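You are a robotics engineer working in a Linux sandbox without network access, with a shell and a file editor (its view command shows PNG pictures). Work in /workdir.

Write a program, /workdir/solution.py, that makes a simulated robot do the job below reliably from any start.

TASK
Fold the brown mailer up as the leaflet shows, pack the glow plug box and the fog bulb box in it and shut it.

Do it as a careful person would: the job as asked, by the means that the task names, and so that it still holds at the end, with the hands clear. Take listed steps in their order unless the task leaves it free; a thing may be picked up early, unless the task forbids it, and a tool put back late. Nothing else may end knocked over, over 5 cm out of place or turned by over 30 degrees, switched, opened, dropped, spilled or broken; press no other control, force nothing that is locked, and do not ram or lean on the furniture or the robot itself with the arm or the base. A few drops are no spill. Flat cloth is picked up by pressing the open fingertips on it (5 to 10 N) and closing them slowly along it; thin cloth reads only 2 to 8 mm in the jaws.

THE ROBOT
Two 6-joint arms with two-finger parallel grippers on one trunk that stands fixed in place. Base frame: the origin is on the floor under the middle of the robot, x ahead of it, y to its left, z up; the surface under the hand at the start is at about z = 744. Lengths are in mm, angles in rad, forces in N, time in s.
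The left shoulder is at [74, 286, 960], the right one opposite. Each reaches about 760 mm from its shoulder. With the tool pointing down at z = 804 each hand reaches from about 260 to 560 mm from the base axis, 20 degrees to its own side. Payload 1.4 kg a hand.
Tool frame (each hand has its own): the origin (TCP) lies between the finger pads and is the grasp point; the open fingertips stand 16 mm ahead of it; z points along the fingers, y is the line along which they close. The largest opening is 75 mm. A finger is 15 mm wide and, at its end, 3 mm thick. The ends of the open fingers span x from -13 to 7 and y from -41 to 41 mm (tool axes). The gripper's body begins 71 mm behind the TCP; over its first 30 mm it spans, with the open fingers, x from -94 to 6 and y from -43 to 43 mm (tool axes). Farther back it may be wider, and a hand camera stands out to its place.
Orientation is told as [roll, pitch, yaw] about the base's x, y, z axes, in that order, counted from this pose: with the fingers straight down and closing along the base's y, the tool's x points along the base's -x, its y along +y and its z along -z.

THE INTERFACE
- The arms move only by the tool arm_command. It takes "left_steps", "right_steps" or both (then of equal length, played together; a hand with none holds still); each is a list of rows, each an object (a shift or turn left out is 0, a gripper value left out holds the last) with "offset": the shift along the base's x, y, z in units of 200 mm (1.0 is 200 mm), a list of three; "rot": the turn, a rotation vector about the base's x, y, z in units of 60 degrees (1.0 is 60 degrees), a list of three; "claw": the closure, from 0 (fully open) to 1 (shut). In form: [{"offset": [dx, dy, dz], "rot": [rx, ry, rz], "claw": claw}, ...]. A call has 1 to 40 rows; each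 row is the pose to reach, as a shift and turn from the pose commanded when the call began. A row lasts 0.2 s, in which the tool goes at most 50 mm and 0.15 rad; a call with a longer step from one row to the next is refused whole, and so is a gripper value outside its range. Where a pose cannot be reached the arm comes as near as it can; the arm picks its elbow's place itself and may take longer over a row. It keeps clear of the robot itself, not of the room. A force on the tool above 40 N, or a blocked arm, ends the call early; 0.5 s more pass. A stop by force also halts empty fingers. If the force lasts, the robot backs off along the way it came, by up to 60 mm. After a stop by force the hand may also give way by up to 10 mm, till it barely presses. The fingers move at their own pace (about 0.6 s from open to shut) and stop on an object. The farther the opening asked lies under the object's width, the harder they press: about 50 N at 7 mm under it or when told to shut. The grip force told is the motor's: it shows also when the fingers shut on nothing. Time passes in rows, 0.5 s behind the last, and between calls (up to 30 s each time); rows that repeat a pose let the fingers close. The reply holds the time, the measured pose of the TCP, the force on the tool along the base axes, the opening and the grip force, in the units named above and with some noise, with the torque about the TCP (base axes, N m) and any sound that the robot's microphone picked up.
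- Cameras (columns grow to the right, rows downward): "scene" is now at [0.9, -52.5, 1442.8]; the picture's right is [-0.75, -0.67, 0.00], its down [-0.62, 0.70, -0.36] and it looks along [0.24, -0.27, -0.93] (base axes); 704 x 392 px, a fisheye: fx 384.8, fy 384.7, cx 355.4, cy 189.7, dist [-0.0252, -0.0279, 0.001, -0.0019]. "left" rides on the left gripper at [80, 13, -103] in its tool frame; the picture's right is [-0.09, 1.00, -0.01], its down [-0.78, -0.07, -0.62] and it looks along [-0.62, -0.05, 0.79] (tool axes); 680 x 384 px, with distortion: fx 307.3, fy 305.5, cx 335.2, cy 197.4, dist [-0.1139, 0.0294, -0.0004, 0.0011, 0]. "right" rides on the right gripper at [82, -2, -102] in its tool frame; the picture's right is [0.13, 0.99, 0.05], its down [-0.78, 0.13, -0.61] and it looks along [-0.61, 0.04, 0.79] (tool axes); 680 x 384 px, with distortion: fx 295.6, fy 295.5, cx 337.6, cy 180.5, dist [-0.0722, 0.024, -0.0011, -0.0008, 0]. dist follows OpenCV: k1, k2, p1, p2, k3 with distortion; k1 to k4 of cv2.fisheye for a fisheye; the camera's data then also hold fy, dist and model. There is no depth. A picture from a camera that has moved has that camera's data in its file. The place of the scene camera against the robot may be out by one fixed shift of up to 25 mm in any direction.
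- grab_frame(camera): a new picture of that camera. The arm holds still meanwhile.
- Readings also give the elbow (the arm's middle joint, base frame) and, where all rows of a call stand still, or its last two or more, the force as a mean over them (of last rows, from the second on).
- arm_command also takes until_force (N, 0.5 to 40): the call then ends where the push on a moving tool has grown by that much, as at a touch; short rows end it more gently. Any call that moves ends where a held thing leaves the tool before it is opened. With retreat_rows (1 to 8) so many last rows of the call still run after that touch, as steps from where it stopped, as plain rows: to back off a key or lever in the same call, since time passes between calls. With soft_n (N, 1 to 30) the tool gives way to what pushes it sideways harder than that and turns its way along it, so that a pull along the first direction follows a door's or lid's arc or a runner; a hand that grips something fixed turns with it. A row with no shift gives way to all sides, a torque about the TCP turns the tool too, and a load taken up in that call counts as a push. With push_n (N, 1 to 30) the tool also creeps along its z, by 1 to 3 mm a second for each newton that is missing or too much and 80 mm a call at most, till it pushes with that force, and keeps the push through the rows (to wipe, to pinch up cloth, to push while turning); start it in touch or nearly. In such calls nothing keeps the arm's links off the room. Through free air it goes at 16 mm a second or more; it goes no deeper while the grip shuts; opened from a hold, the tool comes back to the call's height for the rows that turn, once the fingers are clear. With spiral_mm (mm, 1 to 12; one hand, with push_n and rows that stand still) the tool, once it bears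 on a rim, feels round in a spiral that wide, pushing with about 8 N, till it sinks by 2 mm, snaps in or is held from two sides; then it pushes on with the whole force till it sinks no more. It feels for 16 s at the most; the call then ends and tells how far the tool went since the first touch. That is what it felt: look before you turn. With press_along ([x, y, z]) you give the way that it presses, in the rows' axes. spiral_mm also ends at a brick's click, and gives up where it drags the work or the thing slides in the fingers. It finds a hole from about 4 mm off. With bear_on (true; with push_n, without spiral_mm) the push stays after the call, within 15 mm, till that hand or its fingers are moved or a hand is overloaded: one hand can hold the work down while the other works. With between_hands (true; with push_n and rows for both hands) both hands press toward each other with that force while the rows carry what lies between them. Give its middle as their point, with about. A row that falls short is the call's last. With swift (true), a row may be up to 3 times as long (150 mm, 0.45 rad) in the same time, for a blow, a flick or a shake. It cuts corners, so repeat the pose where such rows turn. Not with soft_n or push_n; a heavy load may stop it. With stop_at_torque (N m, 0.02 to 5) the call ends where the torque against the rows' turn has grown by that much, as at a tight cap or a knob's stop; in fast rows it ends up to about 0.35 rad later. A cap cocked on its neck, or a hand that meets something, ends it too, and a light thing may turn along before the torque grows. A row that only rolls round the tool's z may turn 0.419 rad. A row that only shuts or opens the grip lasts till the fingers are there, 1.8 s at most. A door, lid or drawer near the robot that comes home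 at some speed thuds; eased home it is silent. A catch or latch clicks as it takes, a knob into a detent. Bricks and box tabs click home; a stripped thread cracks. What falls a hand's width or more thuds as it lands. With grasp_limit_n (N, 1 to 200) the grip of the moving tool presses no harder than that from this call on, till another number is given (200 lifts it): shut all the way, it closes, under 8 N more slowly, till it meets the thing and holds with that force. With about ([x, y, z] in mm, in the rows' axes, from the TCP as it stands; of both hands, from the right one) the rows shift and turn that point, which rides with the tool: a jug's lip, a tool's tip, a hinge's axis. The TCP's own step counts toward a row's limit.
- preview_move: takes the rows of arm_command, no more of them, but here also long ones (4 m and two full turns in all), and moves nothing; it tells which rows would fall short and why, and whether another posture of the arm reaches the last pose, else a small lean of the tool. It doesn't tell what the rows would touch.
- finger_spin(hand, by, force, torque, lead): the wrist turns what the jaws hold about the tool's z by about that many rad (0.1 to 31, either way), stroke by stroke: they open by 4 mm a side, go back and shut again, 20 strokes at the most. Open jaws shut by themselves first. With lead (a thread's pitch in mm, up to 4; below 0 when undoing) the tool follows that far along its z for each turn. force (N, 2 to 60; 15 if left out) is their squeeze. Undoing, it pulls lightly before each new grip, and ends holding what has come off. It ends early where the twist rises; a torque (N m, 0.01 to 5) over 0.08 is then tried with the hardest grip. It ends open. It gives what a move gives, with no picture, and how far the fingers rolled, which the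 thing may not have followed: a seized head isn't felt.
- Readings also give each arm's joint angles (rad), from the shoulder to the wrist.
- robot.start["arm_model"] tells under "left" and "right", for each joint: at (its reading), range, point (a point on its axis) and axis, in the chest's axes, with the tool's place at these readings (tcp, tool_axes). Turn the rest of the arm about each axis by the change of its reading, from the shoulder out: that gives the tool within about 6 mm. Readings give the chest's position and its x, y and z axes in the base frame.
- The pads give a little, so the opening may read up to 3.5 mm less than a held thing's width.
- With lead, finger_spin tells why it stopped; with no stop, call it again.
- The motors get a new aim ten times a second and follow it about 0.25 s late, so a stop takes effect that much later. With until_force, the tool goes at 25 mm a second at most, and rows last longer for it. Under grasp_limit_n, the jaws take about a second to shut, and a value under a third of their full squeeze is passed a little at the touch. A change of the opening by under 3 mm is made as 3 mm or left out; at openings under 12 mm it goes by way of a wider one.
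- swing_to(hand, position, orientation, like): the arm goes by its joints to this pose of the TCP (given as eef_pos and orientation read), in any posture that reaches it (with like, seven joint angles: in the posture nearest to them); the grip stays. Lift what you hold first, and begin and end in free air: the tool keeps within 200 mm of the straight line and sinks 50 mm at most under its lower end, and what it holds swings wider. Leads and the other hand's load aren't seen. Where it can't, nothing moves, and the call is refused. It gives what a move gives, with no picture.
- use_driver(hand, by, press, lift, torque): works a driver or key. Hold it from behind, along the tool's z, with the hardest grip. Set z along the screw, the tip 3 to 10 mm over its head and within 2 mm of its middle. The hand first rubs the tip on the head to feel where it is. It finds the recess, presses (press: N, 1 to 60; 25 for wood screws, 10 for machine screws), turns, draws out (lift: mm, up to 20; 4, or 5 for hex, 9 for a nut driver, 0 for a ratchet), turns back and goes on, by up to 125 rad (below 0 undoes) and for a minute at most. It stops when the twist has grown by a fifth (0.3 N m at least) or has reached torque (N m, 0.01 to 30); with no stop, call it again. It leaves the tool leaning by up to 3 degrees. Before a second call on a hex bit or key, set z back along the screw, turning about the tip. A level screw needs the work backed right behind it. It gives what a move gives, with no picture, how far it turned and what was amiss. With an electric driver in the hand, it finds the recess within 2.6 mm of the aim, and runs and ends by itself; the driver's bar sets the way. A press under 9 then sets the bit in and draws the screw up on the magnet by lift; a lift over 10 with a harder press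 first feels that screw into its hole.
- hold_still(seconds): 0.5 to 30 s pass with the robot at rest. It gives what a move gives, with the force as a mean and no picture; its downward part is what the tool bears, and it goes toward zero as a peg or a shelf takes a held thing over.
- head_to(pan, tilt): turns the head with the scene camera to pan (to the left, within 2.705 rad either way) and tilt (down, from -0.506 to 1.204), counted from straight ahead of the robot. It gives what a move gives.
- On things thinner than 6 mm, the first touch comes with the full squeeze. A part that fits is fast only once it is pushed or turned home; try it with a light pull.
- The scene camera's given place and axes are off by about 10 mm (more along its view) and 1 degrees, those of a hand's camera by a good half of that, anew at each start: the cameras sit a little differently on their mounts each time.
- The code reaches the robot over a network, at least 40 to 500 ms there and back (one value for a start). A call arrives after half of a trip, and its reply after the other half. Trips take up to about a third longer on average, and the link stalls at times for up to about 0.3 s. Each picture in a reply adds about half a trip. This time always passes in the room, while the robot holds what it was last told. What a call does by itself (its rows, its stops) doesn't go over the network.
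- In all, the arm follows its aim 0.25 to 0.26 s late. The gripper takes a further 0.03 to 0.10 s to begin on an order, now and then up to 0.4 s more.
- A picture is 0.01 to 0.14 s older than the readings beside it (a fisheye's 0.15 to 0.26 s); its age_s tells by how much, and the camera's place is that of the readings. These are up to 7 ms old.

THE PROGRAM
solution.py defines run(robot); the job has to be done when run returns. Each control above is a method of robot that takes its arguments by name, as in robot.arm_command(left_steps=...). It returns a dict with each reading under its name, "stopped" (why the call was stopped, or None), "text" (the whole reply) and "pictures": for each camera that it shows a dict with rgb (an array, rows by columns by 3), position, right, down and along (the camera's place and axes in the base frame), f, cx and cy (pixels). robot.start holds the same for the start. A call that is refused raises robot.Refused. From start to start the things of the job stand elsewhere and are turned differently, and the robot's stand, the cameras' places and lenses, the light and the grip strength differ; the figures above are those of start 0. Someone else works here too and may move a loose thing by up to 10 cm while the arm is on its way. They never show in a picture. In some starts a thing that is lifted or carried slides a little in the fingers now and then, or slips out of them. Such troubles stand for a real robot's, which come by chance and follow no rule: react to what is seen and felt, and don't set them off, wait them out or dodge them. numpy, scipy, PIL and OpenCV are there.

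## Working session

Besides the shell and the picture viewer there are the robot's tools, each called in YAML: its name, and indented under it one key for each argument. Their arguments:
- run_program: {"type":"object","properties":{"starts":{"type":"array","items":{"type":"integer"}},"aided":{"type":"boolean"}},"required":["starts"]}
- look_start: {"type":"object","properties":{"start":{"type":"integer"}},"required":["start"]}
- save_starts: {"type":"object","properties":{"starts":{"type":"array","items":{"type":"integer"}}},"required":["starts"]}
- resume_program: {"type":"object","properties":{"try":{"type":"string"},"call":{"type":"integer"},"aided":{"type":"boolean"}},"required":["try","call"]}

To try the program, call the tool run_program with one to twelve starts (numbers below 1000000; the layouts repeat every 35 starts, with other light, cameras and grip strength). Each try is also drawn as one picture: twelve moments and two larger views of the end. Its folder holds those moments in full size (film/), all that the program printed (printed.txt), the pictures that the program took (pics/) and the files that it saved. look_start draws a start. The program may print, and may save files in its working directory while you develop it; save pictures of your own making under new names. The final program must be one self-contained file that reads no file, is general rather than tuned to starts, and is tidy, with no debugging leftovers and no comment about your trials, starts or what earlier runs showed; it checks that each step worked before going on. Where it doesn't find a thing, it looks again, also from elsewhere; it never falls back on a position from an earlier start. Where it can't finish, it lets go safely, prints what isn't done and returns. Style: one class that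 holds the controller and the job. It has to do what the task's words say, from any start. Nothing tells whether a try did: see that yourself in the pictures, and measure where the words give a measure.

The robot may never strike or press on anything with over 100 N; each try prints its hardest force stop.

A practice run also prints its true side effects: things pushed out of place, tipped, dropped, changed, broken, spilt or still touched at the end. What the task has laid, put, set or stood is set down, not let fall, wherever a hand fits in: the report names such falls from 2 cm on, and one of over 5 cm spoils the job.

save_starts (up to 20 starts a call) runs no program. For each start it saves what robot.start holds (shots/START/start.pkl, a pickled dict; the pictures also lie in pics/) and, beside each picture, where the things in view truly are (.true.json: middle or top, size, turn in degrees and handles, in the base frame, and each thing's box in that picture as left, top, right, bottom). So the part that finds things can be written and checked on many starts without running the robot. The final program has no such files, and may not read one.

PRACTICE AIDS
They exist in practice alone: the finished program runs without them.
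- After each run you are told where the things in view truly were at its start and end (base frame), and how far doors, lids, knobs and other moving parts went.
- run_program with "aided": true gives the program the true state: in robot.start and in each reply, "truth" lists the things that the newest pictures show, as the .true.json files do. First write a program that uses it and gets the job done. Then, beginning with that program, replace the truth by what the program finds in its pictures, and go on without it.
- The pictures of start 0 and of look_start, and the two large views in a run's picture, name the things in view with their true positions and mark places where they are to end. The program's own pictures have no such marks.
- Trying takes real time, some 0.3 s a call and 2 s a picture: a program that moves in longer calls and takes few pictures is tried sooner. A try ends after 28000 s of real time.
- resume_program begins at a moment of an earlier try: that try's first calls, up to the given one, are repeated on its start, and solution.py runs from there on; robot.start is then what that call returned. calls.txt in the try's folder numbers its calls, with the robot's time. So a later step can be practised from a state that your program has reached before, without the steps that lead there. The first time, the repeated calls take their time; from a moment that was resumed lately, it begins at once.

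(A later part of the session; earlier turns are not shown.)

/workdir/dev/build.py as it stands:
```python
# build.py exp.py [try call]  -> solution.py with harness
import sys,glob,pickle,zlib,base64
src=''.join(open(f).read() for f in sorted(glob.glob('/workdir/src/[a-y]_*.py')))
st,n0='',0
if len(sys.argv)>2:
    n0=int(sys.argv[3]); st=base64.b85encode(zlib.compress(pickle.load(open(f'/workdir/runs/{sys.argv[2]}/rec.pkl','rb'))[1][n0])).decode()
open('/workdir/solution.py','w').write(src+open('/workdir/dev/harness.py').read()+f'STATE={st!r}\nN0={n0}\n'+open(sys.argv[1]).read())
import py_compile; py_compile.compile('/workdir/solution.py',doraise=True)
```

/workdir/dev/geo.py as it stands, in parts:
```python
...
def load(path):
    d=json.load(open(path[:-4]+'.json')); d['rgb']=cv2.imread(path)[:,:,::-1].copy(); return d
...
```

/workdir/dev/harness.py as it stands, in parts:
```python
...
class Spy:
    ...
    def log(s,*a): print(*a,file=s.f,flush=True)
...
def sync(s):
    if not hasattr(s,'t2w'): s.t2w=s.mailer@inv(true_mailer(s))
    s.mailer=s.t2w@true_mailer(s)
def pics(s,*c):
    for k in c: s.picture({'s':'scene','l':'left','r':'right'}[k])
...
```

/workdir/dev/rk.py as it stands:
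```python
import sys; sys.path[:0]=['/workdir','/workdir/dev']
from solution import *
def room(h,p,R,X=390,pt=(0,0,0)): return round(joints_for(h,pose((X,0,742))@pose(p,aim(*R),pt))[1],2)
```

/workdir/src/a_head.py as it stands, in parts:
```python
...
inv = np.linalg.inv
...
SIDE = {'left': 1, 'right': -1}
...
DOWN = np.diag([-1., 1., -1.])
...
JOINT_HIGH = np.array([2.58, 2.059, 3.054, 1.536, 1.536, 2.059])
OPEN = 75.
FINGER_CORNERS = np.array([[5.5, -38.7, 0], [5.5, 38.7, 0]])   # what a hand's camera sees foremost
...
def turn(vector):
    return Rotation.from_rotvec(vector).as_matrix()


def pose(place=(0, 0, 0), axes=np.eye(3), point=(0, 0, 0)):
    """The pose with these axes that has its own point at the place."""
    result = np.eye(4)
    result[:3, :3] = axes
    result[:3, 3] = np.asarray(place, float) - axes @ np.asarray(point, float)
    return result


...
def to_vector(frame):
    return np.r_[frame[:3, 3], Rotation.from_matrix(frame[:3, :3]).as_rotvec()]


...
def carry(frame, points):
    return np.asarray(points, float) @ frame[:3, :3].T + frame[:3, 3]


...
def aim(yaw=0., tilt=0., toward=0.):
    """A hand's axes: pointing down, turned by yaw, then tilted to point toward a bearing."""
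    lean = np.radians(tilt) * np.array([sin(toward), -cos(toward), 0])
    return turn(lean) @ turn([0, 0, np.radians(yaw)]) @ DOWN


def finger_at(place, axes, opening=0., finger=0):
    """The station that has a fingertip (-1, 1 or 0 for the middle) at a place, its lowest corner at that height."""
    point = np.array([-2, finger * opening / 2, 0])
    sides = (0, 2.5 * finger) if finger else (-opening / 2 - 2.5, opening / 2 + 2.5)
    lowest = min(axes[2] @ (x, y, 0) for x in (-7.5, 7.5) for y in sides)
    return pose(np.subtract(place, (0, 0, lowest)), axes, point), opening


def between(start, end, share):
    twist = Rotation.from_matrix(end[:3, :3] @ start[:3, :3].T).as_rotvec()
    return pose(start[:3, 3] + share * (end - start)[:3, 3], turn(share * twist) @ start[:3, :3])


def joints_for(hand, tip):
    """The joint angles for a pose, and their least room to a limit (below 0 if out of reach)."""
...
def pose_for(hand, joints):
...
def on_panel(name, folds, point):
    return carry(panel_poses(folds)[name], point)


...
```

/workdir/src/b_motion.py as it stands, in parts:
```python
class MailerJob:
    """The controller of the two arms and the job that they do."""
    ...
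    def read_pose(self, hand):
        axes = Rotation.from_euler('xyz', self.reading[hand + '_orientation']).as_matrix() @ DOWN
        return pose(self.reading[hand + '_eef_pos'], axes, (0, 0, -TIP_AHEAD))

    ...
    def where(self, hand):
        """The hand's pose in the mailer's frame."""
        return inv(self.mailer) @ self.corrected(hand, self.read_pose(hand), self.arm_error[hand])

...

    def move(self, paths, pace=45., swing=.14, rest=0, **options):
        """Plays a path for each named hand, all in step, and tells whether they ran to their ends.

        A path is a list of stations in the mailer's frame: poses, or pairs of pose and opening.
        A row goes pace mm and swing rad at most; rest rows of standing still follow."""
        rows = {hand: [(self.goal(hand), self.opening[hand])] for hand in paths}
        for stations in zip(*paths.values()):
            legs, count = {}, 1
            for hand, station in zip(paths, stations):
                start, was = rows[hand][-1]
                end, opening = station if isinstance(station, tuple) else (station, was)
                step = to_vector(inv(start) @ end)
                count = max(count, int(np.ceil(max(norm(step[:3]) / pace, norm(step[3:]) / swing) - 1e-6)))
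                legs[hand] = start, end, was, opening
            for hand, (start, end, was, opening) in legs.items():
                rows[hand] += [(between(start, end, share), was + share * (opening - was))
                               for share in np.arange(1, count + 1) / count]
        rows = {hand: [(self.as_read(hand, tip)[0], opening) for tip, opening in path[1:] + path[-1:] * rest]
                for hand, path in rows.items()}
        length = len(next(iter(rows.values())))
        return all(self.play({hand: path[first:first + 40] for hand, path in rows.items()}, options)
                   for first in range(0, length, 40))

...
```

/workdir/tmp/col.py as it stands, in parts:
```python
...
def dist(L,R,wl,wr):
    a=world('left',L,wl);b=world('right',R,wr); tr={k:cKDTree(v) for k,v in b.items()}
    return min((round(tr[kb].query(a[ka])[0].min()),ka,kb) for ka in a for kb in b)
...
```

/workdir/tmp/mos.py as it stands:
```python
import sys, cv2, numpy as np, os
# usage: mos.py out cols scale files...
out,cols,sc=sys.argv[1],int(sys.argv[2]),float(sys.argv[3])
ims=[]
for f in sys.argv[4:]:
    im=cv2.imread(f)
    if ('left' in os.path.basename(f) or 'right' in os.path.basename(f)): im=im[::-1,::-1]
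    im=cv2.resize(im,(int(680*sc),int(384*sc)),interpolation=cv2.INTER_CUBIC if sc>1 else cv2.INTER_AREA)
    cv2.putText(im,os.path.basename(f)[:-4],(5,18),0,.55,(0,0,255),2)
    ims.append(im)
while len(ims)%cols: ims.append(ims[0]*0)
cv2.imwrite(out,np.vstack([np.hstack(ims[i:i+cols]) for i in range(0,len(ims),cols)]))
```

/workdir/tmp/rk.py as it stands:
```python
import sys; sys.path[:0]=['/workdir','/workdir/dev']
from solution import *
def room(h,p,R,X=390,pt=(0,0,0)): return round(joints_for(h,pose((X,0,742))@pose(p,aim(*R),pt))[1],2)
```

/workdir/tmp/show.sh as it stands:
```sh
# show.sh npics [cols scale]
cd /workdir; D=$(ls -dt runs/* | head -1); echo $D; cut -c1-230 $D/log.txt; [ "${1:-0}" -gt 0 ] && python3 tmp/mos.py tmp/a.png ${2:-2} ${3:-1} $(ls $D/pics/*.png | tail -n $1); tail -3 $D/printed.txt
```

```bash
cd /workdir && sh tmp/show.sh 2 2 .8
```

```text
runs/022_start10
111 l(16 31 20) e(1.2 -0.9 -4.8) F(-0 -1 -1) w0 M(-8 -4 2|-0/0) F=10
112 l(16 161 50) e(0.0 1.1 -2.9) F(3 -1 -1) w0 M(-8 -4 2|-0/0) F=10
113 r(-80 -58 35) e(1.7 0.2 1.4) F(-2 -1 -0) w74 M(-8 -4 2|-0/0) F=10
114 r(-80 -58 -8) e(-1.3 -3.5 9.9) F(-6 2 20) w74 M(-8 -4 2|-0/0) F=10
115 r(-80 -58 -8) e(2.2 -3.4 9.4) F(-4 -0 17) w66 M(-8 -4 2|-0/0) F=10
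116 r(-79 -58 -3) e(2.7 -3.5 10.4) F(-3 2 18) w65 M(-8 -4 2|-0/0) F=22
10.0 [0.12, -0.78, 0.24]
117 r(-77 -58 2) e(0.3 -4.0 11.1) F(-1 2 16) w60 M(-8 -4 2|-0/0) F=34
7.0 [0.07, -0.68, 0.05]
118 r(-74 -58 6) e(-1.4 -3.5 7.5) F(-1 -1 6) w33 M(-8 -4 2|1/0) F=12
0.1 [0.06, -0.15, -0.02]
119 r(-80 -58 -8) e(-3.2 -7.3 10.4) F(-1 2 22) w31 M(-13 -7 9|-0/7) F=7
120 r(-80 -58 35) e(-0.5 0.1 -3.3) F(0 -0 -1) w75 M(-8 -8 2|-0/0) F=10
122 r(-79 -58 35) e(-0.4 -0.2 -1.2) F(2 3 -1) w75 M(-7 -4 2|-0/0) F=10
123 r(-79 -58 -8) e(-2.3 -3.2 9.9) F(-5 2 23) w74 M(-7 -4 2|-0/0) F=10
124 r(-79 -58 -8) e(1.8 -3.1 9.4) F(-2 3 21) w64 M(-7 -4 2|-0/0) F=10
125 r(-79 -58 -3) e(2.0 -3.3 10.2) F(-2 2 19) w63 M(-7 -4 2|-0/0) F=22
9.2 [0.11, -0.74, 0.22]
126 r(-77 -58 2) e(-0.1 -3.8 11.1) F(-1 2 16) w58 M(-7 -4 2|-0/0) F=35
7.4 [0.1, -0.76, 0.16]
127 r(-74 -58 6) e(-0.5 -3.2 6.8) F(0 -1 7) w31 M(-7 -4 2|-0/0) F=13
0.1 [-0.01, -0.16, -0.04]
128 r(-80 -58 -8) e(-2.7 -6.8 10.4) F(-0 3 22) w31 M(-14 -7 10|-0/8) F=8
129 r(-79 -58 35) e(0.3 0.3 -2.2) F(0 0 -0) w75 M(-8 -7 2|-0/0) F=10
131 r(-120 -45 60) e(-7.3 -10.3 -4.5) F(0 0 0) w0 M(-8 -4 2|-0/0) F=10
132 l(21 30 31) e(0.1 -2.0 1.8) F(-3 2 1) w0 r(-120 -45 25) e(-0.7 -1.4 0.9) F(-1 -0 1) w0 M(-8 -4 2|-0/0) F=10
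133 l(21 30 -9) e(-3.8 -0.2 12.5) F(2 -0 19) w0 r(-119 -45 10) e(-0.7 -0.7 1.4) F(-1 1 2) w0 M(-8 -4 2|-0/0) F=10
134 r(-91 -45 11) e(-16.2 -3.3 -4.0) F(-6 -1 2) w0 M(-6 -4 2|1/0) F=7
135 r(-84 -45 23) e(-19.1 -4.7 -7.7) F(-6 -0 -2) w0 M(-4 -4 2|2/0) F=15
136 r(-73 -45 35) e(-4.0 -1.1 -2.9) F(1 -1 -1) w0 M(-1 -5 2|3/0) F=14
137 r(-60 -45 40) e(0.6 2.3 1.0) F(-1 -0 -0) w0 M(-1 -5 2|3/0) F=14
138 r(-40 -45 38) e(1.5 0.6 1.9) F(-2 -1 1) w0 M(-1 -5 2|3/0) F=14
139 r(-28 -45 30) e(-1.1 -2.6 -0.1) F(-1 -2 0) w0 M(-1 -5 2|3/0) F=14
140 r(-24 -45 25) e(-1.9 -3.2 -0.3) F(-2 -1 -0) w0 M(-1 -5 2|3/0) F=14
141 r(-20 -45 19) e(-4.3 -2.4 4.0) F(-3 -0 0) w0 M(-1 -5 2|3/0) F=14 !! right hand out of reach, approached as far as the arm can: row 4 (row 4: the arm would meet the other arm; short by 5.0 mm and 0.0 rad)
142 r(-18 -45 12) e(-6.8 -2.4 10.5) F(-2 -2 1) w0 M(-1 -5 2|3/0) F=14 !! right hand out of reach, approached as far as the arm can: row 1 (row 1: the arm would meet the other arm; short by 4.0 mm and 0.0 rad)
145 r(-85 -45 30) e(60.7 -2.4 -6.7) F(-2 -2 1) w0 M(-1 -5 2|3/0) F=14 !! right hand out of reach, approached as far as the arm can: row 1 (row 1: the arm would meet the other arm; short by 4.0 mm and 0.0 rad)
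146 r(-18 -45 12) e(-7.7 -0.1 14.9) F(-2 -2 1) w0 M(-1 -5 2|3/0) F=14 !! right hand out of reach, approached as far as the arm can: row 14 (row 14: the arm would meet the other arm; short by 8.0 mm and 0.0 rad)
147 r(-85 -45 30) e(59.7 -0.1 -2.3) F(-2 -1 2) w0 M(-1 -5 2|3/0) F=14 !! right hand out of reach, approached as far as the arm can: row 1 (row 1: the arm would meet the other arm; short by 5.0 mm and 0.0 rad)
148 r(-18 -45 12) e(-9.1 1.0 16.9) F(-2 -1 1) w0 M(-1 -5 2|3/0) F=14 !! right hand out of reach, approached as far as the arm can: row 13 (row 13: the arm would meet the other arm; short by 9.0 mm and 0.0 rad)
149 r(-85 -45 30) e(59.5 1.0 -0.9) F(-2 -1 1) w0 M(-1 -5 2|3/0) F=14 !! right hand out of reach, approached as far as the arm can: row 1 (row 1: the arm would meet the other arm; short by 4.0 mm and 0.0 rad)
t= 272.1
```

```bash
cd /workdir
cat > tmp/t.py <<'E'
from rk import *
def jac(h,q):
    T=pose_for(h,q); J=[]
    for e in np.eye(6):
        U=pose_for(h,q+e*1e-5); J.append(np.r_[(carry(U,(0,0,-16))-carry(T,(0,0,-16)))/1000,to_vector(U@inv(T))[3:]]/1e-5)
    return np.array(J)
D=[]
for run in (14,15,16,17,19,20,22):
    rec,st=pickle.load(open(f'runs/{run:03d}_start10/rec.pkl','rb'))
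    for r in rec:
        if r['call']!='arm_command' or r['stopped'] or 'out of' in r['text'] or r['n']>140: continue
        S=pickle.loads(st[r['n']]); j=MailerJob.__new__(MailerJob); j.reading=r
        for h in SIDE:
            q=joints_for(h,j.read_pose(h))[0]; qc=joints_for(h,S['ordered'][h])[0]
            D.append((SIDE[h],qc-q,-jac(h,q)@np.r_[r[h+'_wrist_force'],r[h+'_torque']]))
np.set_printoptions(precision=3)
for g in (1,-1):
    dq=np.array([d[1] for d in D if d[0]==g]);t=np.array([d[2] for d in D if d[0]==g])
    for k in range(6):
        p=np.polyfit(dq[:,k],t[:,k],1); print(g,k,p,'res %.2f'%np.std(t[:,k]-np.polyval(p,dq[:,k])),'range',np.percentile(t[:,k],[0,25,75,100]),'dq0 %.4f'%(-p[1]/p[0]))
E
python3 tmp/t.py
```

```text
1 0 [146.22   -0.108] res 0.40 range [-3.375 -0.195  0.095  2.356] dq0 0.0007
1 1 [273.697   0.376] res 1.37 range [-0.669 -0.241  3.594  9.333] dq0 -0.0014
1 2 [238.913   1.253] res 1.23 range [-1.093 -0.321  1.367  6.228] dq0 -0.0052
1 3 [12.173 -0.042] res 0.40 range [-2.413 -0.393  0.176  0.797] dq0 0.0035
1 4 [10.876  0.034] res 0.13 range [-1.262 -0.079  0.074  0.361] dq0 -0.0031
1 5 [ 3.853 -0.01 ] res 0.08 range [-0.541 -0.06   0.049  0.44 ] dq0 0.0026
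-1 0 [204.711  -0.16 ] res 0.51 range [-3.201 -0.707  0.022  0.567] dq0 0.0008
-1 1 [286.993   0.385] res 1.33 range [-1.347 -0.084  6.137  8.796] dq0 -0.0013
-1 2 [230.36    0.739] res 1.14 range [-2.292 -0.242  2.585  4.563] dq0 -0.0032
-1 3 [14.029 -0.156] res 0.44 range [-2.045 -0.838  0.072  1.033] dq0 0.0111
-1 4 [10.776  0.003] res 0.15 range [-1.183 -0.075  0.138  0.64 ] dq0 -0.0003
-1 5 [6.105 0.026] res 0.07 range [-0.16  -0.022  0.12   0.561] dq0 -0.0042
```

```bash
cd /workdir && cat >> tmp/t.py <<'E'
dq=np.array([d[1] for d in D]);t=np.array([d[2] for d in D])
i=np.argsort(t[:,3])[[0,3,6,10,15,20,25,30,40,50,60,70,80,-10,-5,-3,-1]]
print(np.c_[t[i,1:5],dq[i,1:5]*100].round(2))
E
python3 tmp/t.py | tail -17
```

```text
[[  9.31   2.43  -2.41  -0.08   2.8    0.26 -16.39   0.67]
 [  6.06   2.51  -1.36  -0.2    1.95   0.5   -6.78  -2.36]
 [  8.22   3.3   -1.15   0.23   2.71   0.24  -2.58  -0.17]
 [  8.56   3.71  -1.09   0.41   2.28   0.93  -5.13   1.59]
 [  7.33   3.15  -1.05   0.13   2.21   0.47  -5.     0.51]
 [  7.55   3.18  -1.     0.36   2.14   0.54  -4.22   1.03]
 [  8.03   4.03  -0.93   0.21   2.46   0.84  -4.9    0.37]
 [  8.29   3.56  -0.9    0.02   2.71   0.24  -2.58  -0.17]
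 [  6.26   3.03  -0.85   0.1    2.04   0.64  -1.77   2.29]
 [  8.34   3.72  -0.78   0.22   2.71   0.24  -2.58  -0.17]
 [  7.58   4.04  -0.68   0.26   1.79   1.11  -6.11   1.23]
 [ -0.51  -1.02  -0.59   0.03   0.26  -0.18  -1.17   0.97]
 [ -0.3   -0.76  -0.5    0.05   0.87  -0.77   1.28  -0.47]
 [ -0.22   0.46   0.62   0.27  -0.93   0.38  -1.58   0.63]
 [ -0.21   0.74   0.76  -0.03  -0.49  -0.04  -0.69  -0.04]
 [  0.32   1.14   0.83  -0.1   -0.26  -0.12   0.21   0.02]
 [  0.39   1.39   1.03  -0.13  -0.64   0.49  -1.19  -0.66]]
```

```bash
cd /workdir && python3 - <<'E'
s=open('src/a_head.py').read()
a=s.index('def finger_at'); b=s.index('def between')
s=s[:a]+s[b:]
s=s.replace("OPEN = 75.","JOINT_STIFFNESS = np.array([250, 280, 280, 14, 11, 10]) * 1e3    # N mm a rad\nOPEN = 75.")
open('src/a_head.py','w').write(s)
s=open('src/b_motion.py').read()
s=s.replace('''    def move(self''','''    def station(self, hand, place, axes, opening=0., finger=0, force=None):
        """What to order for a fingertip (-1, 1 or 0 for the middle) to be at a place and push with a force.

        The place's height is that of the tip's lowest corner. The joints are springs, so the force
        comes from ordering them beyond the place."""
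        point = np.array([-1.5, finger * opening / 2, 0])
        faces = (0, 3 * finger) if finger else (-opening / 2 - 3, opening / 2 + 3)
        lowest = min(axes[2] @ (x, y, 0) for x in (-8, 8) for y in faces)
        tip = pose(np.subtract(place, (0, 0, lowest)), axes, point)
        if force is None:
            return tip, opening
        joints = joints_for(hand, self.mailer @ tip)[0]
        places = np.array([carry(pose_for(hand, joints + nudge), point) for nudge in 1e-4 * np.eye(7, 6)])
        torques = (places[:6] - places[6]) / 1e-4 @ self.mailer[:3, :3] @ force
        return inv(self.mailer) @ pose_for(hand, joints + torques / JOINT_STIFFNESS), opening

    def move(self''')
open('src/b_motion.py','w').write(s)
E
cat > tmp/e.py <<'E'
class Dev(MailerJob):
    def HOLD(s,z,F=None): return s.station('left',(18,28,z),aim(-10,25,-90),force=F)
    def A(s,p,F=None,t=8,l=0): return s.station('right',p,turn([np.radians(l),0,0])@aim(90,t,0),75,1,F)
    def PUSH(s,th,k=1):
        r=np.interp(th,[30,60],[53,42]); F=np.array([np.interp(th,[0,30,60,90,140],[8,7,5,5,4]),0,np.interp(th,[0,10,60,90,140],[0,2,2,0,-4])])*k
        return s.A(on_panel('front',{'front':th},(-56.5-r,-76,0)),F,np.interp(th,[10,50],[8,22]),np.interp(th,[50,100],[0,18]))
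    def main(s):
        h='right'; s.sync()
        s.move({h:[s.A((-114,-76,20))],'left':[s.HOLD(25)]},rest=2)
        s.move({h:[s.A((-114,-76,0)),s.A((-114,-76,0),(0,0,-4))],'left':[s.HOLD(2),s.HOLD(2,(0,0,-25))]},pace=8,rest=1)
        s.move({h:[s.A((-109.5,-76,0),(9,0,-2))]},pace=6); s.pics('r')
        for a,b in ((0,10),(10,25),(25,45),(45,70),(70,100),(100,125),(125,140),(140,150),(150,160)):
            s.move({h:[s.PUSH(t) for t in np.linspace(a,b,5)[1:]]},pace=6); log('   A',carry(s.where(h),(-1.5,37.5,0)))
            if s.robot.T['front wall']['now']>137: break
            if b>20 and s.robot.T['front wall']['now']<b/3: return s.pics('r')
        s.pics('r')
        s.move({h:[s.PUSH(t,.5) for t in np.arange(b,45,-6)]},pace=6)
        for k in range(2):
            s.move({h:[s.PUSH(t) for t in np.linspace(50,b,10)]},pace=12)
            s.move({h:[s.PUSH(t,.5) for t in np.arange(b,45,-6)]},pace=6)
E
python3 dev/build.py tmp/e.py 015_start10 63
cat > tmp/t.py <<'E'
from col import *
s=Dev.__new__(Dev); s.mailer=M=pose((400,0,742))
for t in (0,40,60,100,140,160): print(dist(M@s.HOLD(3)[0],M@s.PUSH(t,0)[0],0,75))
print(s.HOLD(2,(0,0,-25))[0])
E
python3 tmp/t.py
```

```text
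(29, 'body', 'finger')
(43, 'body', 'finger')
(50, 'body', 'finger')
(79, 'body', 'finger')
(67, 'body', 'body')
(60, 'body', 'body')
[[ -1.    0.2   0.   14.2]
 [  0.2   1.   -0.2  66. ]
 [ -0.1  -0.2  -1.  -28.2]
 [  0.    0.    0.    1. ]]
```

resume_program:
  try: "015_start10"
  call: 63
  aided: true

```text
start 10: the program ran to its end; ended at 114 s after 7 calls; force stops 0; side effects: pk mailer is still touched; picture: runs/023_start10/film.png
truly, at the start (base frame, mm): brown mailer middle [429.0, -73.0, 749.0], turned -90.0 degrees; glow plug box middle [341.0, -331.0, 760.0], turned 115.0 degrees; brown mailer inside top [433.0, -73.0, 751.0], turned -90.0 degrees; fog bulb box middle [407.0, 386.0, 761.0], turned -118.0 degrees; brown mailer right front ear middle [348.0, -193.0, 749.0], turned to -0.0 degrees (shut 90.0, open 0.0); brown mailer left front ear middle [347.0, 46.0, 749.0], turned to -0.0 degrees (shut 90.0, open 0.0); brown mailer right outer wall middle [430.0, -198.0, 749.0], turned to -0.0 degrees (shut 90.0, open 0.0); brown mailer right wall top middle [430.0, -228.0, 749.0], turned to 0.0 degrees (shut 90.0, open 0.0); brown mailer right inner wall middle [430.0, -258.0, 749.0], turned to 0.0 degrees (shut 90.0, open 0.0); brown mailer left inner wall middle [429.0, 111.0, 749.0], turned to 0.0 degrees (shut 90.0, open 0.0); brown mailer left wall top middle [429.0, 81.0, 749.0], turned to 0.0 degrees (shut 90.0, open 0.0); brown mailer left outer wall middle [429.0, 52.0, 749.0], turned to -0.0 degrees (shut 90.0, open 0.0); brown mailer front wall middle [347.0, -74.0, 749.0], turned to 0.0 degrees (shut 90.0, open 0.0); brown mailer right back ear middle [511.0, -193.0, 749.0], turned to 0.0 degrees (shut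 90.0, open 0.0); brown mailer left back ear middle [511.0, 46.0, 749.0], turned to 0.0 degrees (shut 90.0, open 0.0); brown mailer back wall middle [512.0, -73.0, 749.0], turned to -0.0 degrees (shut 90.0, open 0.0)
truly, at the end (base frame, mm): brown mailer middle [392.0, -10.0, 749.0], turned -93.0 degrees; glow plug box middle [341.0, -331.0, 760.0], turned 115.0 degrees; brown mailer inside top [396.0, -11.0, 751.0], turned -93.0 degrees; fog bulb box middle [407.0, 386.0, 761.0], turned -118.0 degrees; brown mailer right front ear middle [305.0, -126.0, 749.0], turned to 0.0 degrees (shut 90.0, open 0.0); brown mailer back wall middle [475.0, -14.0, 749.0], turned to 0.0 degrees (shut 90.0, open 0.0); brown mailer right outer wall middle [387.0, -135.0, 749.0], turned to 0.1 degrees (shut 90.0, open 0.0); brown mailer left outer wall middle [398.0, 115.0, 749.0], turned to 0.1 degrees (shut 90.0, open 0.0); brown mailer front wall middle [310.0, -6.0, 749.0], turned to 0.0 degrees (shut 90.0, open 0.0); brown mailer left back ear middle [480.0, 105.0, 749.0], turned to 0.1 degrees (shut 90.0, open 0.0); brown mailer right wall top middle [385.0, -165.0, 749.0], turned to 0.1 degrees (shut 90.0, open 0.0); brown mailer left wall top middle [400.0, 144.0, 749.0], turned to 0.4 degrees (shut 90.0, open 0.0); brown mailer left front ear middle [316.0, 113.0, 749.0], turned to 0.0 degrees (shut 90.0, open 0.0); brown mailer right inner wall middle [384.0, -194.0, 749.0], turned to -0.0 degrees (shut 90.0, open 0.0); brown mailer right back ear middle [468.0, -134.0, 749.0], turned to 0.0 degrees (shut 90.0, open 0.0); brown mailer left inner wall middle [401.0, 174.0, 750.0], turned to 0.0 degrees (shut 90.0, open 0.0)
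truly, parts that move: brown mailer right front ear turns from 90 (shut) to 0 (open) degrees: -0 at the start, -0 to -0 on the way, 0 at the end; brown mailer left front ear turns from 90 (shut) to 0 (open) degrees: -0 at the start, -0 to 0.1 on the way, 0 at the end; brown mailer right outer wall turns from 90 (shut) to 0 (open) degrees: -0 at the start, -0 to 0.1 on the way, 0.1 at the end; brown mailer right wall top turns from 90 (shut) to 0 (open) degrees: 0 at the start, 0 to 0.1 on the way, 0.1 at the end; brown mailer right inner wall turns from 90 (shut) to 0 (open) degrees: 0 at the start, 0 to 0 on the way, -0 at the end; brown mailer left inner wall turns from 90 (shut) to 0 (open) degrees: 0 at the start, 0 to 0 on the way, 0 at the end; brown mailer left wall top turns from 90 (shut) to 0 (open) degrees: 0 at the start, 0 to 0.4 on the way, 0.4 at the end; brown mailer left outer wall turns from 90 (shut) to 0 (open) degrees: -0 at the start, -0 to 0.1 on the way, 0.1 at the end
```

```bash
cd /workdir && sh tmp/show.sh 2 2 .8
```

```text
runs/023_start10
64 l(17 28 27) e(-0.5 0.3 1.2) F(-4 1 1) w0 r(-77 -77 26) e(-2.2 -0.9 0.1) F(-2 -1 1) w75 M(-8 -4 2|0/0) 
65 l(15 65 -29) e(-3.4 -31.8 27.6) F(2 0 29) w0 r(-77 -76 4) e(-1.7 -0.9 2.3) F(-1 -0 8) w74 M(-8 -4 2|0/0) 
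66 r(-35 -69 15) e(-31.3 -8.6 -6.8) F(-9 -1 2) w75 M(-6 -3 2|1/0) 
68 r(-39 -71 24) e(-26.1 -6.1 -10.0) F(-7 -1 -3) w75 M(-6 -3 2|1/0) F=6
   A [-102.5  -75.7    8. ]
69 r(-39 -72 43) e(-2.4 -1.1 -2.6) F(2 2 -0) w75 M(-6 -3 2|1/0) 
   A [-77.2 -71.9  27.6]
t= 113.8
```

```bash
cd /workdir && ls -la src dev tmp | head -80
```

```text
dev:
total 52
drwxr-xr-x  2 agent agent 4096 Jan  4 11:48 .
drwxr-xr-x 10 agent agent 4096 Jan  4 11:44 ..
-rw-r--r--  1 agent agent 1422 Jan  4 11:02 base0.py
-rw-r--r--  1 agent agent 4630 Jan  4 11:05 base1.py
-rw-r--r--  1 agent agent  556 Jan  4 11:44 build.py
-rw-r--r--  1 agent agent 5212 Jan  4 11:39 flat.py
-rw-r--r--  1 agent agent  984 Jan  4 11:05 geo.py
-rw-r--r--  1 agent agent 3592 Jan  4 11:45 harness.py
-rw-r--r--  1 agent agent 2705 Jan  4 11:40 kin.py
-rw-r--r--  1 agent agent 1733 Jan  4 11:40 kin2.py
-rw-r--r--  1 agent agent  178 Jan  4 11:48 rk.py

src:
total 40
drwxr-xr-x  2 agent agent  4096 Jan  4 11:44 .
drwxr-xr-x 10 agent agent  4096 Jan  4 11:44 ..
-rw-r--r--  1 agent agent 13688 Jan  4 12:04 a_head.py
-rw-r--r--  1 agent agent  5979 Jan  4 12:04 b_motion.py
-rw-r--r--  1 agent agent  5138 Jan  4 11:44 c_calib.py

tmp:
total 221696
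drwxr-xr-x  2 agent agent     4096 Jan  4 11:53 .
drwxr-xr-x 10 agent agent     4096 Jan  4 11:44 ..
-rw-r--r--  1 agent agent   388306 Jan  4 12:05 a.png
-rw-r--r--  1 agent agent  2421695 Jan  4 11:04 b.png
-rw-r--r--  1 agent agent     1632 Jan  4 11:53 col.py
-rw-r--r--  1 agent agent     1436 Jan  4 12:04 e.py
-rw-r--r--  1 agent agent   878481 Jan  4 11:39 f_10_10_left.png
-rw-r--r--  1 agent agent   871659 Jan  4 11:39 f_10_11_right.png
-rw-r--r--  1 agent agent   826009 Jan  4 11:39 f_10_13_left.png
-rw-r--r--  1 agent agent   849772 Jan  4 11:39 f_10_14_right.png
-rw-r--r--  1 agent agent   867791 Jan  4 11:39 f_10_16_left.png
-rw-r--r--  1 agent agent   925428 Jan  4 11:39 f_10_17_right.png
-rw-r--r--  1 agent agent   898336 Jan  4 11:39 f_10_19_left.png
-rw-r--r--  1 agent agent   897477 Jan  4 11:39 f_10_20_right.png
-rw-r--r--  1 agent agent   936422 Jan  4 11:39 f_10_22_left.png
-rw-r--r--  1 agent agent   930625 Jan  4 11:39 f_10_23_right.png
-rw-r--r--  1 agent agent   851471 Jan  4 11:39 f_10_25_left.png
-rw-r--r--  1 agent agent   854327 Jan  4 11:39 f_10_26_right.png
-rw-r--r--  1 agent agent  1127883 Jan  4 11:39 f_10_28_left.png
-rw-r--r--  1 agent agent  1158435 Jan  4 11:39 f_10_29_right.png
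-rw-r--r--  1 agent agent   970002 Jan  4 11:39 f_10_31_left.png
-rw-r--r--  1 agent agent   973999 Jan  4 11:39 f_10_32_right.png
-rw-r--r--  1 agent agent   894919 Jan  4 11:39 f_10_34_left.png
-rw-r--r--  1 agent agent   882426 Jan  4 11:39 f_10_35_right.png
-rw-r--r--  1 agent agent   884799 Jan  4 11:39 f_10_37_left.png
-rw-r--r--  1 agent agent   872454 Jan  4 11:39 f_10_38_right.png
-rw-r--r--  1 agent agent  1300168 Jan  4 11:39 f_10_3_scene.png
-rw-r--r--  1 agent agent   896270 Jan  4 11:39 f_10_40_left.png
-rw-r--r--  1 agent agent   922383 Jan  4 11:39 f_10_41_right.png
-rw-r--r--  1 agent agent   851193 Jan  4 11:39 f_10_43_left.png
-rw-r--r--  1 agent agent   856719 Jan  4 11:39 f_10_44_right.png
-rw-r--r--  1 agent agent   918783 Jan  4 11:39 f_10_4_left.png
-rw-r--r--  1 agent agent   905722 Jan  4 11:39 f_10_5_right.png
-rw-r--r--  1 agent agent   885202 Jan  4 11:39 f_10_7_left.png
-rw-r--r--  1 agent agent   880686 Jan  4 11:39 f_10_8_right.png
-rw-r--r--  1 agent agent  1029816 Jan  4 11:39 f_16_10_left.png
-rw-r--r--  1 agent agent  1072378 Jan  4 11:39 f_16_11_right.png
-rw-r--r--  1 agent agent   900245 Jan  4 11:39 f_16_13_left.png
-rw-r--r--  1 agent agent  1056743 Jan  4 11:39 f_16_14_right.png
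-rw-r--r--  1 agent agent  1011125 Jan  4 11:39 f_16_16_left.png
-rw-r--r--  1 agent agent  1112737 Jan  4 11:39 f_16_17_right.png
-rw-r--r--  1 agent agent  1077780 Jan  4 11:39 f_16_19_left.png
-rw-r--r--  1 agent agent  1140280 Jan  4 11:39 f_16_20_right.png
-rw-r--r--  1 agent agent  1038768 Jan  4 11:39 f_16_22_left.png
-rw-r--r--  1 agent agent  1087136 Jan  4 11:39 f_16_23_right.png
-rw-r--r--  1 agent agent  1007235 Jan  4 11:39 f_16_25_left.png
-rw-r--r--  1 agent agent  1049913 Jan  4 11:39 f_16_26_right.png
-rw-r--r--  1 agent agent  1258939 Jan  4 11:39 f_16_28_left.png
-rw-r--r--  1 agent agent  1353723 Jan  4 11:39 f_16_29_right.png
-rw-r--r--  1 agent agent   986724 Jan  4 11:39 f_16_31_left.png
-rw-r--r--  1 agent agent  1212885 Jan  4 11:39 f_16_32_right.png
-rw-r--r--  1 agent agent   999913 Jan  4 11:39 f_16_34_left.png
-rw-r--r--  1 agent agent  1065562 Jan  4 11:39 f_16_35_right.png
-rw-r--r--  1 agent agent   945300 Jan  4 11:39 f_16_37_left.png
-rw-r--r--  1 agent agent  1103260 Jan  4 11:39 f_16_38_right.png
-rw-r--r--  1 agent agent  1243033 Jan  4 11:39 f_16_3_scene.png
```

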